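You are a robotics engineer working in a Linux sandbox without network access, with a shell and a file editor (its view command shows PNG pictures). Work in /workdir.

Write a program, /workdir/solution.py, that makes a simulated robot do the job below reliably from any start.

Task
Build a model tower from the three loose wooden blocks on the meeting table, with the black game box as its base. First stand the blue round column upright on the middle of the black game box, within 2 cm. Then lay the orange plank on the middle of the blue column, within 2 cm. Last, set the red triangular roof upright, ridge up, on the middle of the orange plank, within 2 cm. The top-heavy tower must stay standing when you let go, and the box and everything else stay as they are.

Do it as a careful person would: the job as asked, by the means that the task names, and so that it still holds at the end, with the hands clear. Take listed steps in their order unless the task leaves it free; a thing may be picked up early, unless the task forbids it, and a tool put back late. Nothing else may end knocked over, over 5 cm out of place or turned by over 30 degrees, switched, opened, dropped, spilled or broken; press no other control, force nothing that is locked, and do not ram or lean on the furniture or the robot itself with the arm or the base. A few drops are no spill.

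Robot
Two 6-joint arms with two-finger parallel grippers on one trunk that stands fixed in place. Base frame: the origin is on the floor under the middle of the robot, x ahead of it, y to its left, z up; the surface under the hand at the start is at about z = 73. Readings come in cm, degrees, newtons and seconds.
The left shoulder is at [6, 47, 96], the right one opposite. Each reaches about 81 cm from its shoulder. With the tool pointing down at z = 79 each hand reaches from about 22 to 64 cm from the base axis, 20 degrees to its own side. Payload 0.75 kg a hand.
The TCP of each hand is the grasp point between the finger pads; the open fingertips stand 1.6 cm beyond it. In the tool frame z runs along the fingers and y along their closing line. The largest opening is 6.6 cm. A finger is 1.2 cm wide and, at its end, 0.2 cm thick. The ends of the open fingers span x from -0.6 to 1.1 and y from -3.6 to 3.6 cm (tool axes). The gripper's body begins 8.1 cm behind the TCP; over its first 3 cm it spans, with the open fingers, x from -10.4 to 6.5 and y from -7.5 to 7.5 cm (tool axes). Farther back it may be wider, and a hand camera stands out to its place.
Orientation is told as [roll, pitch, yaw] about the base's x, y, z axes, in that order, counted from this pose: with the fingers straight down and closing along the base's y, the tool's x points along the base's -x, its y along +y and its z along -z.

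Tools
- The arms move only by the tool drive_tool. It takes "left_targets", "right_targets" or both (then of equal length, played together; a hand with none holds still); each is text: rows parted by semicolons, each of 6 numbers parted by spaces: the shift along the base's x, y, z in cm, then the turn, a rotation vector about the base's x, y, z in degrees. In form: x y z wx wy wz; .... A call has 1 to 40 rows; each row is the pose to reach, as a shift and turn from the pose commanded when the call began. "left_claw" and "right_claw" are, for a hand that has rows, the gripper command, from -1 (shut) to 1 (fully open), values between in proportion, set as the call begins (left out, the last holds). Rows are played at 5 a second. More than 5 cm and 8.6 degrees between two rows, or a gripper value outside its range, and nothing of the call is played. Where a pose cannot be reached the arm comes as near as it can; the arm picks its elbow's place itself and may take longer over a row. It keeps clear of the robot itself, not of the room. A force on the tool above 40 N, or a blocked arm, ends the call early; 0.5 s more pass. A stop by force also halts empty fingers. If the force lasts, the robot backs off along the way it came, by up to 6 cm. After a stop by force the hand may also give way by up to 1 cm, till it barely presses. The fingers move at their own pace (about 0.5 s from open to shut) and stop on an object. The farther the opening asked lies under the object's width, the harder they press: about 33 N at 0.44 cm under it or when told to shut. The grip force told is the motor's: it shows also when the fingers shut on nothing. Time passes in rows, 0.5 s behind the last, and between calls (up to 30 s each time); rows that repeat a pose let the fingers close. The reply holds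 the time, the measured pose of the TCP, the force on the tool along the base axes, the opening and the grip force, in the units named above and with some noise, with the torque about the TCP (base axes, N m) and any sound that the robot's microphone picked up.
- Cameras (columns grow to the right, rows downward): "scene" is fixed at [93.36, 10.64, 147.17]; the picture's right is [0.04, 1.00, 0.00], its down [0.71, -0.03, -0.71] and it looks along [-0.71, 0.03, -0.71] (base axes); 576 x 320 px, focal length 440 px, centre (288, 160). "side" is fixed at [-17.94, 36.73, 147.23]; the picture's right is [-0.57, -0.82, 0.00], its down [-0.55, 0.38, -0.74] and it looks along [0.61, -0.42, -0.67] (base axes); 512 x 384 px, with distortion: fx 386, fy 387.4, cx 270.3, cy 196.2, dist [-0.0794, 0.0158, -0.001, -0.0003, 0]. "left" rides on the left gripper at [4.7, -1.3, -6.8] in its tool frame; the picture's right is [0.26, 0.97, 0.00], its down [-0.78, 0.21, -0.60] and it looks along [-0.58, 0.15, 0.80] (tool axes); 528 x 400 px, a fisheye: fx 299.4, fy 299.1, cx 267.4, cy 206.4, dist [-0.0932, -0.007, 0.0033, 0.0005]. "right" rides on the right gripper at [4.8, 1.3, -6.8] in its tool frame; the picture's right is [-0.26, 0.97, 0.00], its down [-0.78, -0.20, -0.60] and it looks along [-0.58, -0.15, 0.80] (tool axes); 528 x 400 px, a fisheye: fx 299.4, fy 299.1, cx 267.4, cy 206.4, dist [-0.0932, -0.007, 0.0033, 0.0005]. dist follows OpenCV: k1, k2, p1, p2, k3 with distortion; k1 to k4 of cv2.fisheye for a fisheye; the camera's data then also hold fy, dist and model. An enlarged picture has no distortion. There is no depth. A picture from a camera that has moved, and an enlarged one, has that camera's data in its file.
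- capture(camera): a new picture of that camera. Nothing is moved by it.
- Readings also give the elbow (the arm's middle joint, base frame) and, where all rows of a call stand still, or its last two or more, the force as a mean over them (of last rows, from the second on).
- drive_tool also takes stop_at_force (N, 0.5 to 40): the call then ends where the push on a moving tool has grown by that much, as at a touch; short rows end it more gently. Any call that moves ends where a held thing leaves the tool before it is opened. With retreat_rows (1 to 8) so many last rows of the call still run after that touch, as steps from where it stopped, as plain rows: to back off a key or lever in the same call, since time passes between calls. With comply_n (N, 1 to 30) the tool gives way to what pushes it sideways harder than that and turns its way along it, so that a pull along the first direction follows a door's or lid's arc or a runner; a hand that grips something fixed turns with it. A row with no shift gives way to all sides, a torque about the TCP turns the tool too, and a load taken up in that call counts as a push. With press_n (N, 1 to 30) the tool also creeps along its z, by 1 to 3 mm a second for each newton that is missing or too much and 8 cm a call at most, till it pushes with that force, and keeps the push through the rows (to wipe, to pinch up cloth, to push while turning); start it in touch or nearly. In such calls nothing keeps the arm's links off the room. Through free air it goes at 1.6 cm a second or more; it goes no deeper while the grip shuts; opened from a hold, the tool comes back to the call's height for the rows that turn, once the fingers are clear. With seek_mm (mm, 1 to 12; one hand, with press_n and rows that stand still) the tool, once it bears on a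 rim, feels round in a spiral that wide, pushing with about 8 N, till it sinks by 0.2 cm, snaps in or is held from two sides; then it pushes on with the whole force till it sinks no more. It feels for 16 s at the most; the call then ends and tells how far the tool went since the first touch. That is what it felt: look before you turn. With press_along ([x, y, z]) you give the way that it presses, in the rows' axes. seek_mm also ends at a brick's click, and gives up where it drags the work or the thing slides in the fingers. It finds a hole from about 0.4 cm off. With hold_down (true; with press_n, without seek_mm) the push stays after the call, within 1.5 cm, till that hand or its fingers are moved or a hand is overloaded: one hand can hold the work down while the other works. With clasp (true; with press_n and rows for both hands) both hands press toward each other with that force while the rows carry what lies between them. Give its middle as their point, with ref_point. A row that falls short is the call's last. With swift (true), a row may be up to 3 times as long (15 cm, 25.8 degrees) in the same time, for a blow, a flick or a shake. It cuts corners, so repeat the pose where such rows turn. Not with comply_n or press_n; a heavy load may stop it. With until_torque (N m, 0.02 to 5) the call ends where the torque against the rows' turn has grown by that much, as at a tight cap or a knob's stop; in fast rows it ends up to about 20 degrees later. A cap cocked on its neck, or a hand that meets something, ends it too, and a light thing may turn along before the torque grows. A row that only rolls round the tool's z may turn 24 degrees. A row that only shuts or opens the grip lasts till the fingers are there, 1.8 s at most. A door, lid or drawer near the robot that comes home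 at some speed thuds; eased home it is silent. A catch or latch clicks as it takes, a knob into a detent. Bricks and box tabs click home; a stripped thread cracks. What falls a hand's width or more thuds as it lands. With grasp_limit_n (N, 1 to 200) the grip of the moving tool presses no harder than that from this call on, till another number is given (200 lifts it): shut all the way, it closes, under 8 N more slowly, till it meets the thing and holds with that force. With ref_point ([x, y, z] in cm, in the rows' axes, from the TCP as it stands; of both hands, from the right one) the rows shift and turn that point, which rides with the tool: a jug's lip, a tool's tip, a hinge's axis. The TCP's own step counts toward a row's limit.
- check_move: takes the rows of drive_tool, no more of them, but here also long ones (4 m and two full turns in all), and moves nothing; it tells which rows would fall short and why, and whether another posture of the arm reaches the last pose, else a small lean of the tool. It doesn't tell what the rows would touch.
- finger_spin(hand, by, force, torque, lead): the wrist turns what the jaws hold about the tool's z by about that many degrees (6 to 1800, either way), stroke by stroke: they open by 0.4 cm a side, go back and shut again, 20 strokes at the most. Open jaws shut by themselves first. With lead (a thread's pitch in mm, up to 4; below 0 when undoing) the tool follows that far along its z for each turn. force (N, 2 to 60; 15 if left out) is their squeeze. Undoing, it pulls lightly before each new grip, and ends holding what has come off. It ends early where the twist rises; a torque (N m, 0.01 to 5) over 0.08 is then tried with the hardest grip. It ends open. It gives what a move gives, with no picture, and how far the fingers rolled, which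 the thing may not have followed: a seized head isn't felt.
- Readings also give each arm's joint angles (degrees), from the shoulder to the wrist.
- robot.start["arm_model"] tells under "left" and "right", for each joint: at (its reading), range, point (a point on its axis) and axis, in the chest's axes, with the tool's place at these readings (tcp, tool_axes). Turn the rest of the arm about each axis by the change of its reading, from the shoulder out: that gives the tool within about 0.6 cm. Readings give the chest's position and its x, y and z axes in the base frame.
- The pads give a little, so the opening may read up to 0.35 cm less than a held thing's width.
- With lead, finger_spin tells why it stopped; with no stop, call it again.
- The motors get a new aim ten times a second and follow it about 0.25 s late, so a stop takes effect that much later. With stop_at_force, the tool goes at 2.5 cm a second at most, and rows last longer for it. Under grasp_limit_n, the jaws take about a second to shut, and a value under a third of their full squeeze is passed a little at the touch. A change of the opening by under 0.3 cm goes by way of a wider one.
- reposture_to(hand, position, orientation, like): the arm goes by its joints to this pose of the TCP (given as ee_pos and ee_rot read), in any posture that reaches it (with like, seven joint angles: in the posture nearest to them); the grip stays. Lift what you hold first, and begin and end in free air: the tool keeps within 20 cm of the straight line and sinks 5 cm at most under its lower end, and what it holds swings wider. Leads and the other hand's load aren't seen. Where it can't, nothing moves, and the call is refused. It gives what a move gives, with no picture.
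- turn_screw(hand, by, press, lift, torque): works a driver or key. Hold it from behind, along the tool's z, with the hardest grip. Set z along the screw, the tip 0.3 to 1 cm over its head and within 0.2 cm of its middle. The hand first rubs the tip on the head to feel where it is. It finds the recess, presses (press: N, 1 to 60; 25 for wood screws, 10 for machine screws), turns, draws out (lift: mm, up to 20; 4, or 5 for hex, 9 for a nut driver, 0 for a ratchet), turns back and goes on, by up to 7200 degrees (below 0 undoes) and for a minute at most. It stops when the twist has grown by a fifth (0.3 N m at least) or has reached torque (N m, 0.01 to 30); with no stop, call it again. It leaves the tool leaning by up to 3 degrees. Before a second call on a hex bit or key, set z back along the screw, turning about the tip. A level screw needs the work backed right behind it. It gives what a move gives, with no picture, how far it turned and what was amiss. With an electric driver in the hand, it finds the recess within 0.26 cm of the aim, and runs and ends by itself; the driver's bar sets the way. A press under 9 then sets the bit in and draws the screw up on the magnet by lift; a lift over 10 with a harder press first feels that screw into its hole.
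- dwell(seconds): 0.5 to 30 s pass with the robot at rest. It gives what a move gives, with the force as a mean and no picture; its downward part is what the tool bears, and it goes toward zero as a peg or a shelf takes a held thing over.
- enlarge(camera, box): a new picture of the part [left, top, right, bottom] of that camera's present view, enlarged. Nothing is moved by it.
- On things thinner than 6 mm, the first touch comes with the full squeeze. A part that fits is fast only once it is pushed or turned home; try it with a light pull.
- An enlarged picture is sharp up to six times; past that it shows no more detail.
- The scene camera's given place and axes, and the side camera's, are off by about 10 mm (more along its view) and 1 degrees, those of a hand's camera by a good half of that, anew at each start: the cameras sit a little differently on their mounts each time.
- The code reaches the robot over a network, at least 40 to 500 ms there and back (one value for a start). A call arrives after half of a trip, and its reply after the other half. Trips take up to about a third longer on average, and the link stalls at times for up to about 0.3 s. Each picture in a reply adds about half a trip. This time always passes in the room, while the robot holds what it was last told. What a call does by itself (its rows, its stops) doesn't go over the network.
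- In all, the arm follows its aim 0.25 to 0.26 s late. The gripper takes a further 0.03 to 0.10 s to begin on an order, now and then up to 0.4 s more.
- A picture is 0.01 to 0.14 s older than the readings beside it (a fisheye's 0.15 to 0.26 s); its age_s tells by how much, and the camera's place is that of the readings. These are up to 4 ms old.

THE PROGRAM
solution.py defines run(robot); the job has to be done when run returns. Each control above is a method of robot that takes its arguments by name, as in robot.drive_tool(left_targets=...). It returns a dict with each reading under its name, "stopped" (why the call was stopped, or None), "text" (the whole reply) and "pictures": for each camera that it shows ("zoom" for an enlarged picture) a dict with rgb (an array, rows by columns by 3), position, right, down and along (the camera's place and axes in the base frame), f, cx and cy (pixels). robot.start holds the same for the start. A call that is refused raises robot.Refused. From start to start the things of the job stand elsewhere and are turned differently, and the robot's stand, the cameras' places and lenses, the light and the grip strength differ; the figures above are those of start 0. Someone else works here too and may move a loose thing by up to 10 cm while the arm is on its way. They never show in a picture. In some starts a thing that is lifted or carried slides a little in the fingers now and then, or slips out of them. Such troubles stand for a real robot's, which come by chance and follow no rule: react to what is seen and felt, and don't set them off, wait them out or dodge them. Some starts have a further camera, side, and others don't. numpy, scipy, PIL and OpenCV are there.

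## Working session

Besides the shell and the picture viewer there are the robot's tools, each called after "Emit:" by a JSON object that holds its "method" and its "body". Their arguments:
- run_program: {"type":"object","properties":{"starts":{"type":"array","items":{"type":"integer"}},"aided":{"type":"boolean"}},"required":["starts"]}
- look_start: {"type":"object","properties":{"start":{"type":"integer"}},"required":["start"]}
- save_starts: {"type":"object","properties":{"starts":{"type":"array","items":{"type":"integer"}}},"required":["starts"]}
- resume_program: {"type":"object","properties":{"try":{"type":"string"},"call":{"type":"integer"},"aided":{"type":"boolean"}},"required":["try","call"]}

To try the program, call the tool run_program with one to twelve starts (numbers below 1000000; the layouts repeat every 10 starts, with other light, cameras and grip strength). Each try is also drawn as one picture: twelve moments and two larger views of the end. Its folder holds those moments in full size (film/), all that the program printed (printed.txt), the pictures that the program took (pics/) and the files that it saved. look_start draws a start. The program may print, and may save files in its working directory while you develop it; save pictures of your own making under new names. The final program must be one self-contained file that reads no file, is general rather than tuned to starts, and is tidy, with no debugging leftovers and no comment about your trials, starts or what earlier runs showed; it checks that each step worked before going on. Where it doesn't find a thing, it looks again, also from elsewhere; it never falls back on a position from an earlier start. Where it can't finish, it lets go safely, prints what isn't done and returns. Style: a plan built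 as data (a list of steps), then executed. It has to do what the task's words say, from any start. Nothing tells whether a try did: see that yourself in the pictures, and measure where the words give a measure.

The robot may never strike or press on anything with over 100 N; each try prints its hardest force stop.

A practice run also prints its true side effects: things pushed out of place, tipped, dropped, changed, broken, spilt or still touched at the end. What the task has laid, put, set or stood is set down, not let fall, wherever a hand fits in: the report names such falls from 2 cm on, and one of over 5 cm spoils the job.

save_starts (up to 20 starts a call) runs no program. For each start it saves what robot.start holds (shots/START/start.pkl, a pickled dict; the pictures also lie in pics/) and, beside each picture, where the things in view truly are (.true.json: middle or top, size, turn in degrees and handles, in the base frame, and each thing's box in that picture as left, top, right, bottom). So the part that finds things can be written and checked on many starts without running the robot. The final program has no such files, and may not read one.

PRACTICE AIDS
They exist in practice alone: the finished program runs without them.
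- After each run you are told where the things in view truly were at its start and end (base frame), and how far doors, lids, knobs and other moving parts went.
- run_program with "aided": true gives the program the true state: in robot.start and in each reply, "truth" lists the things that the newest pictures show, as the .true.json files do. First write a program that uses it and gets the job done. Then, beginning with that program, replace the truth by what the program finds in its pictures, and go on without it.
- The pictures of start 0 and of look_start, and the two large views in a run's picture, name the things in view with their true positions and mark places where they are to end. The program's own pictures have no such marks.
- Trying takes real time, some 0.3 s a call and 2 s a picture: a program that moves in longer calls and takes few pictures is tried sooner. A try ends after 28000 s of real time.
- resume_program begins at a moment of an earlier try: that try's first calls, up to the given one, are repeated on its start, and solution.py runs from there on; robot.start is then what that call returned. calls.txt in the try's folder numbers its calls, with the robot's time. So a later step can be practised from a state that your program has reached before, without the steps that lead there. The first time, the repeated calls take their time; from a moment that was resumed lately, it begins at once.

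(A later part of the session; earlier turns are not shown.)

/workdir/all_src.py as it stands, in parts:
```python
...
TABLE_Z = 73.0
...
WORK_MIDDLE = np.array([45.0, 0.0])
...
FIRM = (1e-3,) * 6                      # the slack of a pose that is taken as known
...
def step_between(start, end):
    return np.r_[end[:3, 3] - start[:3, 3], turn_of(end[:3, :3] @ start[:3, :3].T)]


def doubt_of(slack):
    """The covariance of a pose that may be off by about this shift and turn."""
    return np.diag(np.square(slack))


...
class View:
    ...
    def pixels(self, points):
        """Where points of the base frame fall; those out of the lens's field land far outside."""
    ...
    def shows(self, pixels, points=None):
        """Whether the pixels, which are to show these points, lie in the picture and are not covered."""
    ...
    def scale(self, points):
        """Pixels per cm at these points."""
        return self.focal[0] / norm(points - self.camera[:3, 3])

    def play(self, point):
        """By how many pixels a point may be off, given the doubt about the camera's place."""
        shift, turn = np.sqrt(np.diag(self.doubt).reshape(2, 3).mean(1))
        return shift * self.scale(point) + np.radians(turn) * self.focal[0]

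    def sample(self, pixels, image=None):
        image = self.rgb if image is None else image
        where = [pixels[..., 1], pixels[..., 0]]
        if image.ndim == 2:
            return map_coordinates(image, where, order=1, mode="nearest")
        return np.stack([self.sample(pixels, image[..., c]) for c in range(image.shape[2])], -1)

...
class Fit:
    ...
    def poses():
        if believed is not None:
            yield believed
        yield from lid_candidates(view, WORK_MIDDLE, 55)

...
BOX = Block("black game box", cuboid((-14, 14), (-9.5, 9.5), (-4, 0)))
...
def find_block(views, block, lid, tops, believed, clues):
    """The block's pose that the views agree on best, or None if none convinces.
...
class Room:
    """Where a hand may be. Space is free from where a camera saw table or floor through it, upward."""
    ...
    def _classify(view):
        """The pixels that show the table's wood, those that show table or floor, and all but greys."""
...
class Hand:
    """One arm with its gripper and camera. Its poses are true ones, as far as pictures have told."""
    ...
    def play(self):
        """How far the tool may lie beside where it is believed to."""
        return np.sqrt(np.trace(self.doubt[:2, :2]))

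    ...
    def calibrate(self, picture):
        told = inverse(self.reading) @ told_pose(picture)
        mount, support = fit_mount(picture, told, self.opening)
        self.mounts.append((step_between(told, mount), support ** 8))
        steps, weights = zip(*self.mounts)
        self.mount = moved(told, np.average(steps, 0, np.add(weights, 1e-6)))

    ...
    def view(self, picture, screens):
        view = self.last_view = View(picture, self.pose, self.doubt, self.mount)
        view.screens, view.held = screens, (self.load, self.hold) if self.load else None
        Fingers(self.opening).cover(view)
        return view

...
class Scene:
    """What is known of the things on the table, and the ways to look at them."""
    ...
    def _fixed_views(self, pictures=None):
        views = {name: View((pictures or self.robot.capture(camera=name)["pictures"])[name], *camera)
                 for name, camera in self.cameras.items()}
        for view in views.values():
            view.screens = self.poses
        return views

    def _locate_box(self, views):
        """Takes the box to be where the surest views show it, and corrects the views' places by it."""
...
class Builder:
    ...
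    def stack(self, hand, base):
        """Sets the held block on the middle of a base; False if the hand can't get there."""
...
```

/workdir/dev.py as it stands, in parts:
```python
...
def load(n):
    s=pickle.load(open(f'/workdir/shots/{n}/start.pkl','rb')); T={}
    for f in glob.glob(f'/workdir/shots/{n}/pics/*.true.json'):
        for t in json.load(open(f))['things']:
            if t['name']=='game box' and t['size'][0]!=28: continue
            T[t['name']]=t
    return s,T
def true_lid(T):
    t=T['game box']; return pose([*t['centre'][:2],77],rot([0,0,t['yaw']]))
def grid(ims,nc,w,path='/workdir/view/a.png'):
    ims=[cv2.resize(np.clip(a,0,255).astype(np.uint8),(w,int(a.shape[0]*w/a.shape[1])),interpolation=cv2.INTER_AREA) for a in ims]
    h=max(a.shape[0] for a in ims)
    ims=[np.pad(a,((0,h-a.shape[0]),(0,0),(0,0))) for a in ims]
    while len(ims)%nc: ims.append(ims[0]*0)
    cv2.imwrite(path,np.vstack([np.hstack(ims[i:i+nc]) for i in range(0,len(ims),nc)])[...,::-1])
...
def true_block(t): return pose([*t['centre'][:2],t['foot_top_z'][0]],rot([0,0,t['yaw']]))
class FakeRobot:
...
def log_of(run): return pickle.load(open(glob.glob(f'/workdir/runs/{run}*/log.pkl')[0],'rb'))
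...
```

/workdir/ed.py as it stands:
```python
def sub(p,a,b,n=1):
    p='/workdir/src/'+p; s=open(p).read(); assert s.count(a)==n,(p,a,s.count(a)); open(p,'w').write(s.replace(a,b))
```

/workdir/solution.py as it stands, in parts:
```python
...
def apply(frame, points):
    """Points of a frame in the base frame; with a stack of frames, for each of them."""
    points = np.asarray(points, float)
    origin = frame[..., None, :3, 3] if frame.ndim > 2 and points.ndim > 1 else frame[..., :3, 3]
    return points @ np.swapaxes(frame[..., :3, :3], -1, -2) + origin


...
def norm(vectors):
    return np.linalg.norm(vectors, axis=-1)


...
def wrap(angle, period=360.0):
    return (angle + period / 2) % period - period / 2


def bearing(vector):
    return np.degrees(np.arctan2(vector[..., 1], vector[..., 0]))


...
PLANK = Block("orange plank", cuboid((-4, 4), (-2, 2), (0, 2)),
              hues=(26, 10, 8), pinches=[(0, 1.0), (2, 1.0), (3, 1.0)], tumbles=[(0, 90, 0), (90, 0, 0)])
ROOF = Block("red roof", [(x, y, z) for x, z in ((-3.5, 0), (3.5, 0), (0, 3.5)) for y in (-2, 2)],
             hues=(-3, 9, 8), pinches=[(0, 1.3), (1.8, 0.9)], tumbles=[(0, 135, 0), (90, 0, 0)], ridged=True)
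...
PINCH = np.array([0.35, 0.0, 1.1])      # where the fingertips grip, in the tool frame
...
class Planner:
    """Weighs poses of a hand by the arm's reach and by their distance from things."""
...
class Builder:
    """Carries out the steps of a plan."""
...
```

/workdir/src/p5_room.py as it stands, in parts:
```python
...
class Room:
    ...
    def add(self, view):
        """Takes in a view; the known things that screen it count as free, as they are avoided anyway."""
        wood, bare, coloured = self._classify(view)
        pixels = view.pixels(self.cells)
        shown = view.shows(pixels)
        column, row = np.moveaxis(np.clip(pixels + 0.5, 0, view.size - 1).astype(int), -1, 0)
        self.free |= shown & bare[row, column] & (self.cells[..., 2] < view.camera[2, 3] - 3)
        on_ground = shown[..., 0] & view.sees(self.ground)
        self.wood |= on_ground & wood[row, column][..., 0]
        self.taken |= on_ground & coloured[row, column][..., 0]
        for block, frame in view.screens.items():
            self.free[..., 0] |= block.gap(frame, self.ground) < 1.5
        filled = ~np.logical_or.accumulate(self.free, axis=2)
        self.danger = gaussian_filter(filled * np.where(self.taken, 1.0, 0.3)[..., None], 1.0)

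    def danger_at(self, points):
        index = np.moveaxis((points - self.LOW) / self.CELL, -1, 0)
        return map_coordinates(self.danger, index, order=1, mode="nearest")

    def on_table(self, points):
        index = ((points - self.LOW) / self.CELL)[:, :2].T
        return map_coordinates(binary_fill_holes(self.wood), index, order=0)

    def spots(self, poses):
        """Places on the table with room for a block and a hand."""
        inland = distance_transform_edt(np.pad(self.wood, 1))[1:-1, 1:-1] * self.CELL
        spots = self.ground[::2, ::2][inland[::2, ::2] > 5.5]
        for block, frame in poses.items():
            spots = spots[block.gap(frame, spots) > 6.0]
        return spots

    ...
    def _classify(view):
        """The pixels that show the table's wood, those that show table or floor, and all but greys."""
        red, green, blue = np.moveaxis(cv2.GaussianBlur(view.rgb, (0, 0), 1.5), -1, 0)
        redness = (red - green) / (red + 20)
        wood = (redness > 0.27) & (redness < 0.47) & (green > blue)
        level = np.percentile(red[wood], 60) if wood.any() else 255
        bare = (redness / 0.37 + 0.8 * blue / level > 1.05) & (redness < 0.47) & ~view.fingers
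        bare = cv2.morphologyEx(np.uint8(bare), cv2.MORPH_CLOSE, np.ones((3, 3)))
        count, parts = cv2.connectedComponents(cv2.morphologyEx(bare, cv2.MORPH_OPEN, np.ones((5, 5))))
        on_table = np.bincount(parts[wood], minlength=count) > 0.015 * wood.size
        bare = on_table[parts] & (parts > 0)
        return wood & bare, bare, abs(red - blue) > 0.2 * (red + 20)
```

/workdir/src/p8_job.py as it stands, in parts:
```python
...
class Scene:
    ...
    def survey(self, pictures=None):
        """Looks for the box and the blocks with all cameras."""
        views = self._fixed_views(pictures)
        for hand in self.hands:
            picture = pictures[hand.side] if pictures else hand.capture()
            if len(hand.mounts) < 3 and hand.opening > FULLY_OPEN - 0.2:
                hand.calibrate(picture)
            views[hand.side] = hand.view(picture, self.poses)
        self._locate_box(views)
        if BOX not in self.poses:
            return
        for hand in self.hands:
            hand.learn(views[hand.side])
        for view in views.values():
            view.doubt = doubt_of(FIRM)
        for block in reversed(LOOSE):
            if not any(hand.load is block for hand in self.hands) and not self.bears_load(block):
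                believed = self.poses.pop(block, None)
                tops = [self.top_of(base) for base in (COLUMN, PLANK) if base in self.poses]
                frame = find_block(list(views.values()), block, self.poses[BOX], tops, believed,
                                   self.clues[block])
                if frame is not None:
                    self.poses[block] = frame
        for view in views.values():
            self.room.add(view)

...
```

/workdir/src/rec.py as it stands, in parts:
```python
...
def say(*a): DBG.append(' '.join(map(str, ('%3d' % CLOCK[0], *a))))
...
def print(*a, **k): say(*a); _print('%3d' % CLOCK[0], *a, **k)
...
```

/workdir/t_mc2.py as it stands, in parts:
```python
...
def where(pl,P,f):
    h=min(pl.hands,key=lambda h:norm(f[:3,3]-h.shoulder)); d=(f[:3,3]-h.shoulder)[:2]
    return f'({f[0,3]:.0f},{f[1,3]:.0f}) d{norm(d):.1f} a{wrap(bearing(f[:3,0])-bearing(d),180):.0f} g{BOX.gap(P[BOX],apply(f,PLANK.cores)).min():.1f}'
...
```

View /workdir/view/a.png

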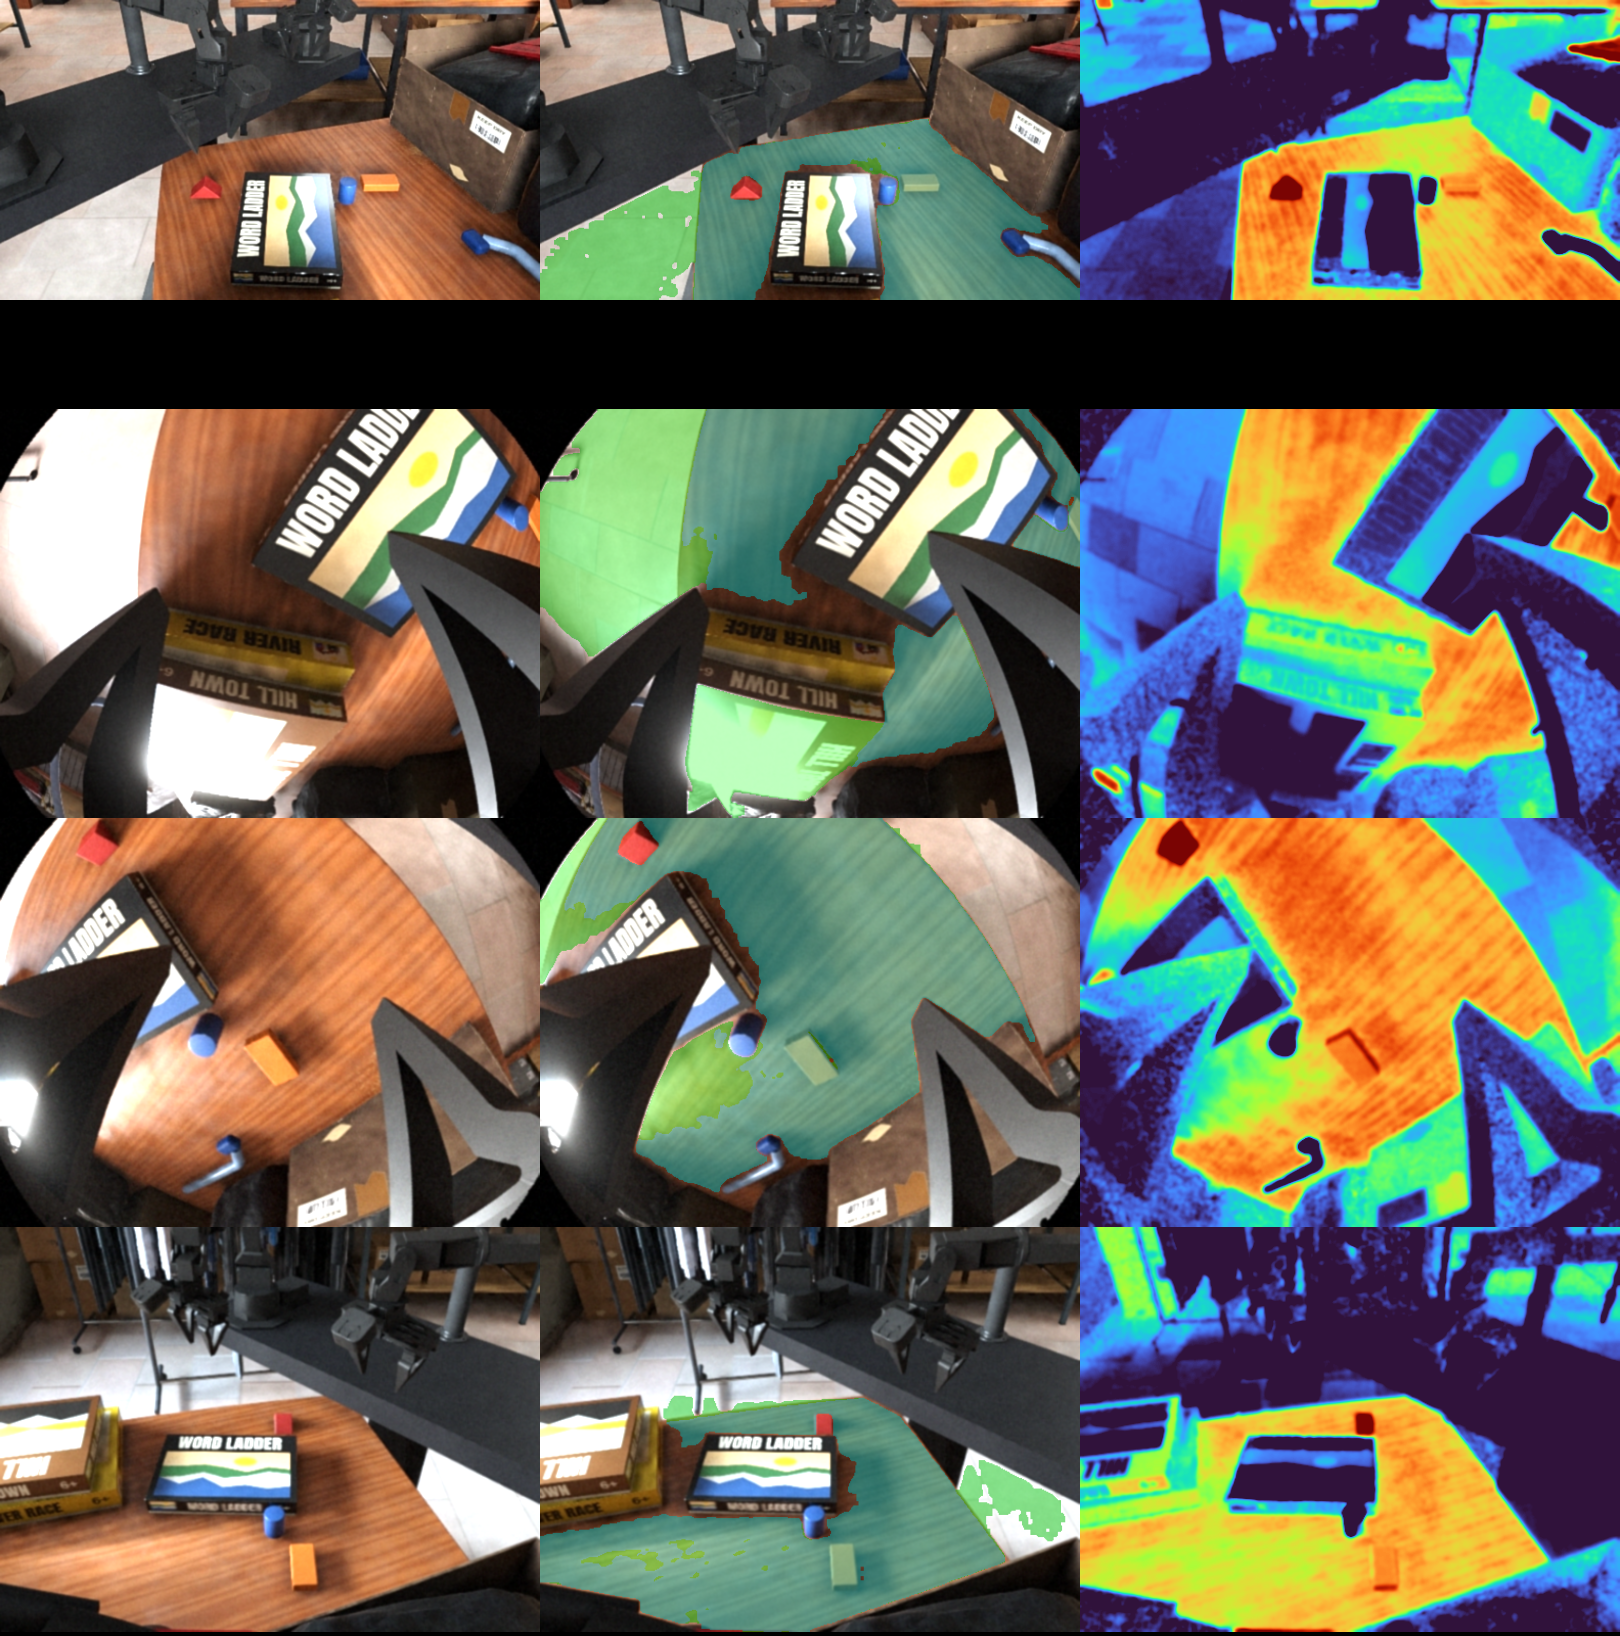

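```bash
cd /workdir; cat > t_wall.py <<'EOF'
from dev import *
import os
def views_of(st):
    r=FakeRobot(st); hands=[Hand(r,'left'),Hand(r,'right')]; sc=Scene(r,hands); pictures=st['pictures']
    views=sc._fixed_views(pictures)
    for h in hands: h.calibrate(pictures[h.side]); views[h.side]=h.view(pictures[h.side],sc.poses)
    sc._locate_box(views); return sc,views
if __name__=='__main__':
  ims=[]
  for run in ('021_start82','021_start83','021_start86'):
    st=log_of(run)[0][1]; sc,views=views_of(st)
    T={t['name']:t for t in st['truth'] if t['name']!='game box' or t['size'][0]==28}
    print(run,'box err',step_between(true_lid(T),sc.poses[BOX]))
    X,Y=np.meshgrid(np.arange(25,85,.125),np.arange(5,55,.125),indexing='ij'); P=np.stack([X,Y,X*0+73],-1); im=np.zeros(X.shape+(3,))
    for k,name in enumerate(('scene','left','side')):
        if name not in views: continue
        v=views[name]; print('  ',name,np.sqrt(np.diag(v.doubt)),'play cm',v.play(np.array([60,30,73]))/v.scale(np.array([60,30,73])))
        px=v.pixels(P); im[...,k]=200*v.sample(px,np.float32(Room._classify(v)[1]))*v.shows(px)
    ims.append(im)
  grid(ims,3,400)
EOF
OMP_NUM_THREADS=1 python t_wall.py
```

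```text
021_start82 box err [-0.15 -0.82 -0.    0.    0.    0.79]
   scene [0.42 0.41 0.51 0.39 0.39 0.25] play cm 1.128455620662744
   left [0.85 0.86 0.46 2.46 2.38 4.32] play cm 3.5028781116767216
   side [0.51 0.47 0.51 0.32 0.33 0.32] play cm 0.896782673462566
021_start83 box err [-0.07  0.   -0.   -0.   -0.    0.55]
   scene [0.55 0.57 0.62 0.39 0.3  0.32] play cm 1.2931885060066837
   left [0.54 0.44 0.44 0.62 1.06 0.82] play cm 1.1452245943349304
   side [0.51 0.44 0.54 0.36 0.35 0.28] play cm 1.1400669106559576
021_start86 box err [-0.44  0.09  0.    0.    0.    0.46]
   scene [0.58 0.6  0.63 0.35 0.4  0.37] play cm 1.5507290324395564
   left [0.51 0.45 0.43 0.8  1.01 0.62] play cm 1.17244223756619
   side [0.36 0.48 0.52 0.31 0.34 0.27] play cm 0.9464596745010035
```

View /workdir/view/a.png

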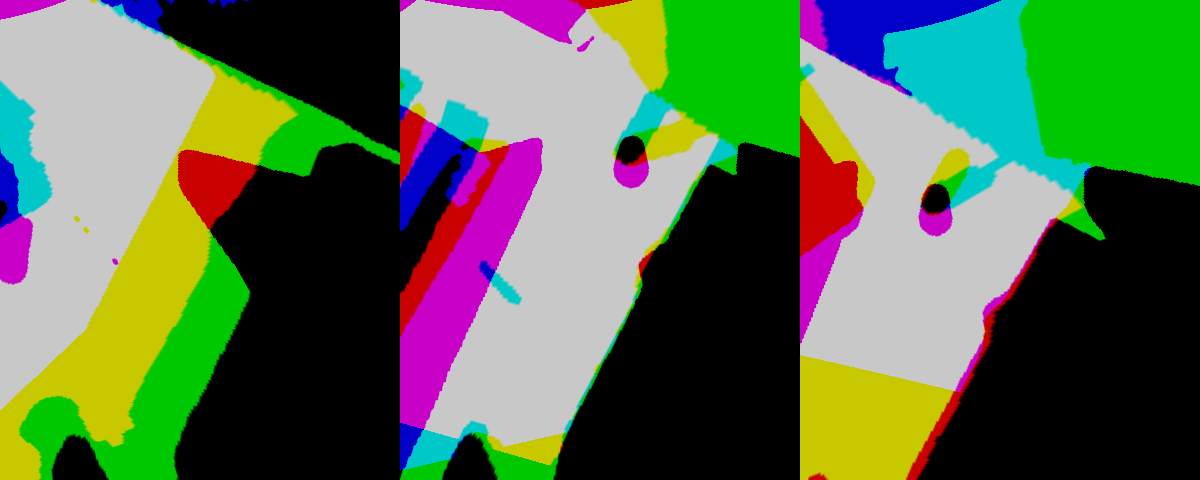

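```bash
cd /workdir; cat > /tmp/e.py <<'EOF'
from ed import sub
sub('p5_room.py','''        wood, bare, coloured = self._classify(view)
''','''        wood, bare, coloured = self._classify(view)
        bare = distance_transform_edt(bare) > max(0, 3 * view.play(np.r_[WORK_MIDDLE, TABLE_Z]) - 30)
''')
sub('p5_room.py','self.wood |= on_ground & wood[row, column][..., 0]','self.wood |= on_ground & (wood & bare)[row, column][..., 0]')
sub('p5_room.py','''        bare = on_table[parts] & (parts > 0)
        return wood & bare, bare, abs''','''        return wood, on_table[parts] & (parts > 0), abs''')
sub('p5_room.py','"""The pixels that show the table\'s wood, those that show table or floor, and all but greys."""','"""The pixels in the colour of the table\'s wood, those that show table or floor, and all but greys."""')
sub('p8_job.py','''        for view in views.values():
            view.doubt = doubt_of(FIRM)
''','''        steady = [copy(view) for view in views.values()]
        for view in steady:
            view.doubt = doubt_of(FIRM)
''')
sub('p8_job.py','''                frame = find_block(list(views.values()), block, self.poses[BOX], tops, believed,
                                   self.clues[block])
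''','''                frame = find_block(steady, block, self.poses[BOX], tops, believed, self.clues[block])
''')
EOF
PYTHONPATH=. python /tmp/e.py
cat > t_wall2.py <<'EOF'
from t_wall import *
out={}
for n in map(int,sys.argv[1:]):
    st,T=load(n); sc,views=views_of(st); out[n]=(sc.poses[BOX],views)
    for k,b in BL.items():
        if k in T: sc.poses[b]=true_block(T[k])
    flap=[t for k,t in T.items() if 'flap' in k]
    plays={k:round(float(v.play(np.r_[WORK_MIDDLE,73]))) for k,v in views.items()}
    res=[]
    for old in (True,False):
        R=Room()
        for v in views.values():
            v=copy(v)
            if old: v.doubt=doubt_of(FIRM)
            R.add(v)
        if flap:
            f=np.array(flap[0].get('centre',flap[0].get('middle')))[:2]; nrm=np.array([.37,.93]); t=np.array([.93,-.37])
            s,d=np.meshgrid(np.arange(0,28,1.),np.arange(-8,12,.25),indexing='ij'); P=np.concatenate([f+s[...,None]*t+(d[...,None]-22.4)*nrm,s[...,None]*0+84],-1)
            dg=R.danger_at(P); edge=np.where((dg>.2).any(1),d[0][np.argmax(dg>.2,1)],12); res.append(f'edge med {np.median(edge):.1f} max {edge[8:].max():.1f}')
        res.append(f'spots {len(R.spots(sc.poses))}')
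    print(n,plays,res,flush=True)
EOF
export OMP_NUM_THREADS=1; (python t_wall2.py $(seq 0 19) > a.txt 2>&1 & python t_wall2.py $(seq 20 39) > b.txt 2>&1; wait); cat a.txt b.txt
```

```text
0 {'scene': 5, 'side': 4, 'left': 10, 'right': 5} ['edge med -1.2 max 0.2', 'spots 119', 'edge med -1.2 max 0.2', 'spots 119']
1 {'scene': 5, 'side': 5, 'left': 8, 'right': 7} ['edge med -0.2 max 1.5', 'spots 106', 'edge med -0.2 max 1.5', 'spots 106']
2 {'scene': 5, 'side': 5, 'left': 22, 'right': 5} ['spots 151', 'spots 89']
3 {'scene': 4, 'side': 5, 'left': 6, 'right': 5} ['edge med -0.8 max 0.2', 'spots 104', 'edge med -0.8 max 0.2', 'spots 104']
4 {'scene': 5, 'side': 5, 'left': 6, 'right': 5} ['spots 143', 'spots 143']
5 {'scene': 5, 'side': 5, 'left': 6, 'right': 5} ['edge med -1.9 max -0.5', 'spots 96', 'edge med -1.9 max -0.5', 'spots 96']
6 {'scene': 5, 'side': 5, 'left': 7, 'right': 5} ['edge med -0.4 max 0.2', 'spots 111', 'edge med -0.4 max 0.2', 'spots 111']
7 {'scene': 5, 'side': 5, 'left': 6, 'right': 4} ['edge med -0.5 max 0.2', 'spots 93', 'edge med -0.5 max 0.2', 'spots 93']
8 {'scene': 5, 'side': 5, 'left': 6, 'right': 5} ['spots 163', 'spots 163']
9 {'scene': 4, 'side': 5, 'left': 6, 'right': 6} ['edge med -0.2 max 0.5', 'spots 105', 'edge med -0.2 max 0.5', 'spots 105']
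10 {'scene': 5, 'side': 5, 'left': 7, 'right': 5} ['edge med -1.2 max -0.5', 'spots 115', 'edge med -1.2 max -0.5', 'spots 115']
11 {'scene': 5, 'side': 4, 'left': 6, 'right': 6} ['spots 93', 'spots 93']
12 {'scene': 5, 'side': 5, 'left': 22, 'right': 5} ['spots 136', 'spots 108']
13 {'scene': 5, 'side': 5, 'left': 8, 'right': 5} ['edge med 0.2 max 1.0', 'spots 103', 'edge med 0.2 max 1.0', 'spots 103']
14 {'scene': 5, 'side': 5, 'left': 6, 'right': 5} ['spots 99', 'spots 99']
15 {'scene': 5, 'side': 4, 'left': 9, 'right': 5} ['edge med -0.8 max 0.0', 'spots 123', 'edge med -0.8 max 0.0', 'spots 123']
16 {'scene': 4, 'side': 5, 'left': 7, 'right': 5} ['edge med -1.4 max -0.8', 'spots 89', 'edge med -1.4 max -0.8', 'spots 89']
17 {'scene': 5, 'side': 5, 'left': 8, 'right': 4} ['edge med -0.5 max 0.2', 'spots 97', 'edge med -0.5 max 0.2', 'spots 97']
18 {'scene': 4, 'side': 5, 'left': 7, 'right': 5} ['spots 182', 'spots 182']
19 {'scene': 4, 'side': 5, 'left': 9, 'right': 6} ['edge med -0.8 max 0.0', 'spots 128', 'edge med -0.8 max 0.0', 'spots 128']
20 {'scene': 5, 'side': 5, 'left': 7, 'right': 5} ['edge med -0.5 max 1.0', 'spots 100', 'edge med -0.5 max 1.0', 'spots 100']
21 {'scene': 4, 'side': 5, 'left': 27, 'right': 7} ['edge med 0.4 max 0.5', 'spots 125', 'edge med 0.4 max 0.5', 'spots 124']
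22 {'scene': 5, 'side': 5, 'left': 9, 'right': 5} ['edge med -0.8 max 0.0', 'spots 87', 'edge med -0.8 max 0.0', 'spots 87']
23 {'scene': 4, 'side': 4, 'left': 9, 'right': 5} ['edge med -1.4 max -1.0', 'spots 93', 'edge med -1.4 max -1.0', 'spots 93']
24 {'scene': 5, 'side': 5, 'left': 6, 'right': 5} ['spots 114', 'spots 114']
25 {'scene': 5, 'side': 5, 'left': 6, 'right': 5} ['edge med -1.5 max -0.5', 'spots 124', 'edge med -1.5 max -0.5', 'spots 124']
26 {'scene': 5, 'side': 4, 'left': 8, 'right': 5} ['edge med -0.4 max 1.2', 'spots 104', 'edge med -0.4 max 1.2', 'spots 104']
27 {'scene': 5, 'side': 5, 'left': 21, 'right': 5} ['edge med -1.2 max -0.2', 'spots 114', 'edge med -1.2 max -0.2', 'spots 112']
28 {'scene': 4, 'side': 5, 'left': 6, 'right': 5} ['spots 184', 'spots 184']
29 {'scene': 5, 'side': 5, 'left': 7, 'right': 6} ['edge med -0.5 max 0.5', 'spots 64', 'edge med -0.5 max 0.5', 'spots 64']
30 {'scene': 5, 'side': 4, 'left': 7, 'right': 5} ['edge med -1.8 max -1.0', 'spots 72', 'edge med -1.8 max -1.0', 'spots 72']
31 {'scene': 4, 'side': 5, 'left': 6, 'right': 8} ['spots 110', 'spots 110']
32 {'scene': 5, 'side': 4, 'left': 22, 'right': 5} ['spots 163', 'spots 133']
33 {'scene': 4, 'side': 5, 'left': 8, 'right': 5} ['edge med 0.2 max 1.0', 'spots 105', 'edge med 0.2 max 1.0', 'spots 105']
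34 {'scene': 4, 'side': 5, 'left': 7, 'right': 5} ['spots 127', 'spots 127']
35 {'scene': 5, 'side': 5, 'left': 6, 'right': 5} ['edge med -0.8 max 0.0', 'spots 121', 'edge med -0.8 max 0.0', 'spots 121']
36 {'scene': 5, 'side': 5, 'left': 6, 'right': 5} ['edge med -2.5 max -1.5', 'spots 72', 'edge med -2.5 max -1.5', 'spots 72']
37 {'scene': 5, 'side': 5, 'left': 7, 'right': 4} ['edge med -0.5 max 0.2', 'spots 128', 'edge med -0.5 max 0.2', 'spots 128']
38 {'scene': 4, 'side': 5, 'left': 7, 'right': 6} ['spots 175', 'spots 175']
39 {'scene': 5, 'side': 5, 'left': 6, 'right': 5} ['edge med -1.5 max -1.2', 'spots 81', 'edge med -1.5 max -1.2', 'spots 81']
```

```bash
cd /workdir; cat > src/exp_grips.py <<'EOF'

# ================================================================ practice: the first grip of each block is forced
def force(robot):
    t = [t for t in robot.start['truth'] if t['name'] == 'toy plank'][0]['centre'][:2]
    case = min(CASES, key=lambda c: norm(np.subtract(c[0], t))); say('CASE', case)
    want = {PLANK: case[1], ROOF: case[2]}; grips0 = Planner.grips; carry0 = Builder.carry
    def grips(block):
        g, c = grips0(block)
        if block in want:
            along, skew = want[block]
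            keep = (abs(abs(apply(g, PINCH)[:, 0]) - along) < .1) & (abs(abs(wrap(bearing(g[:, :3, 1]) - 90, 180)) - skew) < 1)
            g, c = g[keep], c[keep] * 0
        return g, c
    def carry(b, leg): want.pop(leg.block, None); carry0(b, leg)
    Planner.grips = staticmethod(grips); Builder.carry = carry
    _plain(robot)
_plain = _run; _run = force
EOF
cat src/p[0-9]*.py src/rec.py src/exp_grips.py > solution.py; echo "CASES=[((50.2,17.7),(3,0),(1.8,0)),((52.7,17.2),(2,32),(0,32)),((47.5,14.5),(3,22),(1.8,22)),((54.6,17.75),(3,32),(1.8,32))]" >> solution.py; python -c "import solution"
```

```text
(no output)
```

Emit:
{"method": "run_program", "body": {"starts": [80,81,89,85], "aided": true}}

```text
start 80: the program ran to its end; ended at 253 s after 178 calls; force stops 0; side effects: none; picture: runs/022_start80/film.png
truly, at the start (base frame, cm): toy column middle [42.4, 24.5, 75.5], turned 152.0 degrees; game box middle [44.4, 1.1, 75.0], turned 140.0 degrees; toy plank middle [49.8, 18.2, 74.0], turned -135.0 degrees; toy roof middle [26.0, -12.6, 74.7], turned -135.0 degrees; torn carton front flap middle [54.8, 61.5, 96.6], turned to 100.0 degrees (shut 0.0, open 130.0)
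truly, at the end (base frame, cm): toy column middle [44.5, 0.9, 79.5], turned 112.0 degrees; game box middle [44.4, 1.1, 75.0], turned 139.0 degrees; toy plank middle [44.1, 1.2, 83.0], turned 138.0 degrees; toy roof middle [44.3, 1.5, 85.7], turned 66.0 degrees; torn carton front flap middle [54.8, 61.5, 96.6], turned to 100.0 degrees (shut 0.0, open 130.0)
truly, parts that move: torn carton front flap turns from 0 (shut) to 130 (open) degrees: 100 at the start, 100 to 100 on the way, 100 at the end
 15 Trouble: the blue column is not where it was seen.

start 81: the program ran to its end; ended at 223 s after 152 calls; force stops 0; side effects: none; picture: runs/022_start81/film.png
truly, at the start (base frame, cm): toy column middle [43.4, 6.8, 75.5], turned -172.0 degrees; game box middle [52.3, -6.1, 75.0], turned -135.0 degrees; toy plank middle [52.6, 17.1, 74.0], turned -135.0 degrees; toy roof middle [25.5, -14.7, 74.7], turned -135.0 degrees
truly, at the end (base frame, cm): toy column middle [52.6, -5.9, 79.5], turned 174.0 degrees; game box middle [52.3, -6.1, 75.0], turned -135.0 degrees; toy plank middle [52.6, -5.6, 83.0], turned 126.0 degrees; toy roof middle [52.5, -5.6, 85.7], turned 76.0 degrees; torn carton front flap middle [54.8, 61.5, 96.6], turned to 100.0 degrees (shut 0.0, open 130.0)
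truly, parts that move: torn carton front flap turns from 0 (shut) to 130 (open) degrees: 100 at the start, 100 to 100 on the way, 100 at the end

start 89: the program ran to its end; ended at 472 s after 377 calls; force stops 7, the hardest at 44 N; side effects: none; picture: runs/022_start89/film.png
truly, at the start (base frame, cm): toy column middle [39.6, 25.6, 75.5], turned 147.0 degrees; game box middle [41.3, -9.2, 75.0], turned -135.0 degrees; toy plank middle [47.7, 14.5, 74.0], turned -135.0 degrees; toy roof middle [29.8, -31.0, 74.7], turned -135.0 degrees; torn carton front flap middle [51.2, 50.9, 96.6], turned to 100.0 degrees (shut 0.0, open 130.0); bag of wetsuits middle [69.2, 41.4, 91.3], turned -118.0 degrees; torn carton middle [69.2, 41.4, 83.0], turned -118.0 degrees
truly, at the end (base frame, cm): toy column middle [41.2, -10.6, 79.5], turned 50.0 degrees; game box middle [41.1, -10.9, 75.0], turned -137.0 degrees; toy plank middle [41.6, -10.9, 83.0], turned 103.0 degrees; toy roof middle [41.6, -10.9, 85.7], turned -78.0 degrees; torn carton front flap middle [51.2, 50.9, 96.6], turned to 100.0 degrees (shut 0.0, open 130.0)
truly, parts that move: torn carton front flap turns from 0 (shut) to 130 (open) degrees: 100 at the start, 100 to 100 on the way, 100 at the end
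 70 Trouble: the left arm was stopped: stopped in row 1 (left hand): the force on the tool passed its limit at 40 N (the readings are from after the stop); the commanded pose is now the measured one.
100 Trouble: the left arm was stopped: stopped in row 2 (left hand): the force on the tool passed its limit at 40 N (the readings are from after the stop); the commanded pose is now the measured one.
131 Trouble: the left arm was stopped: stopped in row 1 (left hand): the force on the tool passed its limit at 40 N (the readings are from after the stop); the commanded pose is now the measured one.
165 Trouble: the left arm was stopped: stopped in row 1 (left hand): the force on the tool passed its limit at 44 N (the readings are from after the stop); the commanded pose is now the measured one.
201 Trouble: the left arm was stopped: stopped in row 1 (left hand): the force on the tool passed its limit at 40 N (the readings are from after the stop); the commanded pose is now the measured one.
232 Trouble: the left arm was stopped: stopped in row 2 (left hand): the force on the tool passed its limit at 40 N (the readings are from after the stop); the commanded pose is now the measured one.
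264 Trouble: the left arm was stopped: stopped in row 1 (left hand): the force on the tool passed its limit at 42 N (the readings are from after the stop); the commanded pose is now the measured one.

start 85: the program ran to its end; ended at 280 s after 218 calls; force stops 0; side effects: none; picture: runs/022_start85/film.png
truly, at the start (base frame, cm): toy column middle [42.2, 23.0, 75.5], turned 50.0 degrees; game box middle [36.2, 6.5, 75.0], turned 127.0 degrees; toy plank middle [55.2, 18.5, 74.0], turned -135.0 degrees; toy roof middle [25.7, -17.3, 74.7], turned -135.0 degrees; torn carton front flap middle [51.2, 58.0, 96.6], turned to 100.0 degrees (shut 0.0, open 130.0); bag of wetsuits middle [69.2, 48.5, 91.3], turned -118.0 degrees; torn carton middle [69.2, 48.5, 83.0], turned -118.0 degrees; swim fin middle [81.3, 35.3, 108.4], turned -52.0 degrees
truly, at the end (base frame, cm): toy column middle [36.3, 6.3, 79.5], turned 44.0 degrees; game box middle [36.2, 6.5, 75.0], turned 127.0 degrees; toy plank middle [36.3, 6.0, 83.0], turned 178.0 degrees; toy roof middle [36.5, 6.1, 85.7], turned 27.0 degrees; torn carton front flap middle [51.2, 58.0, 96.6], turned to 100.0 degrees (shut 0.0, open 130.0)
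truly, parts that move: torn carton front flap turns from 0 (shut) to 130 (open) degrees: 100 at the start, 100 to 100 on the way, 100 at the end
 16 Trouble: the blue column is not where it was seen.
151 Trouble: the fingers did not close on the red roof.
```

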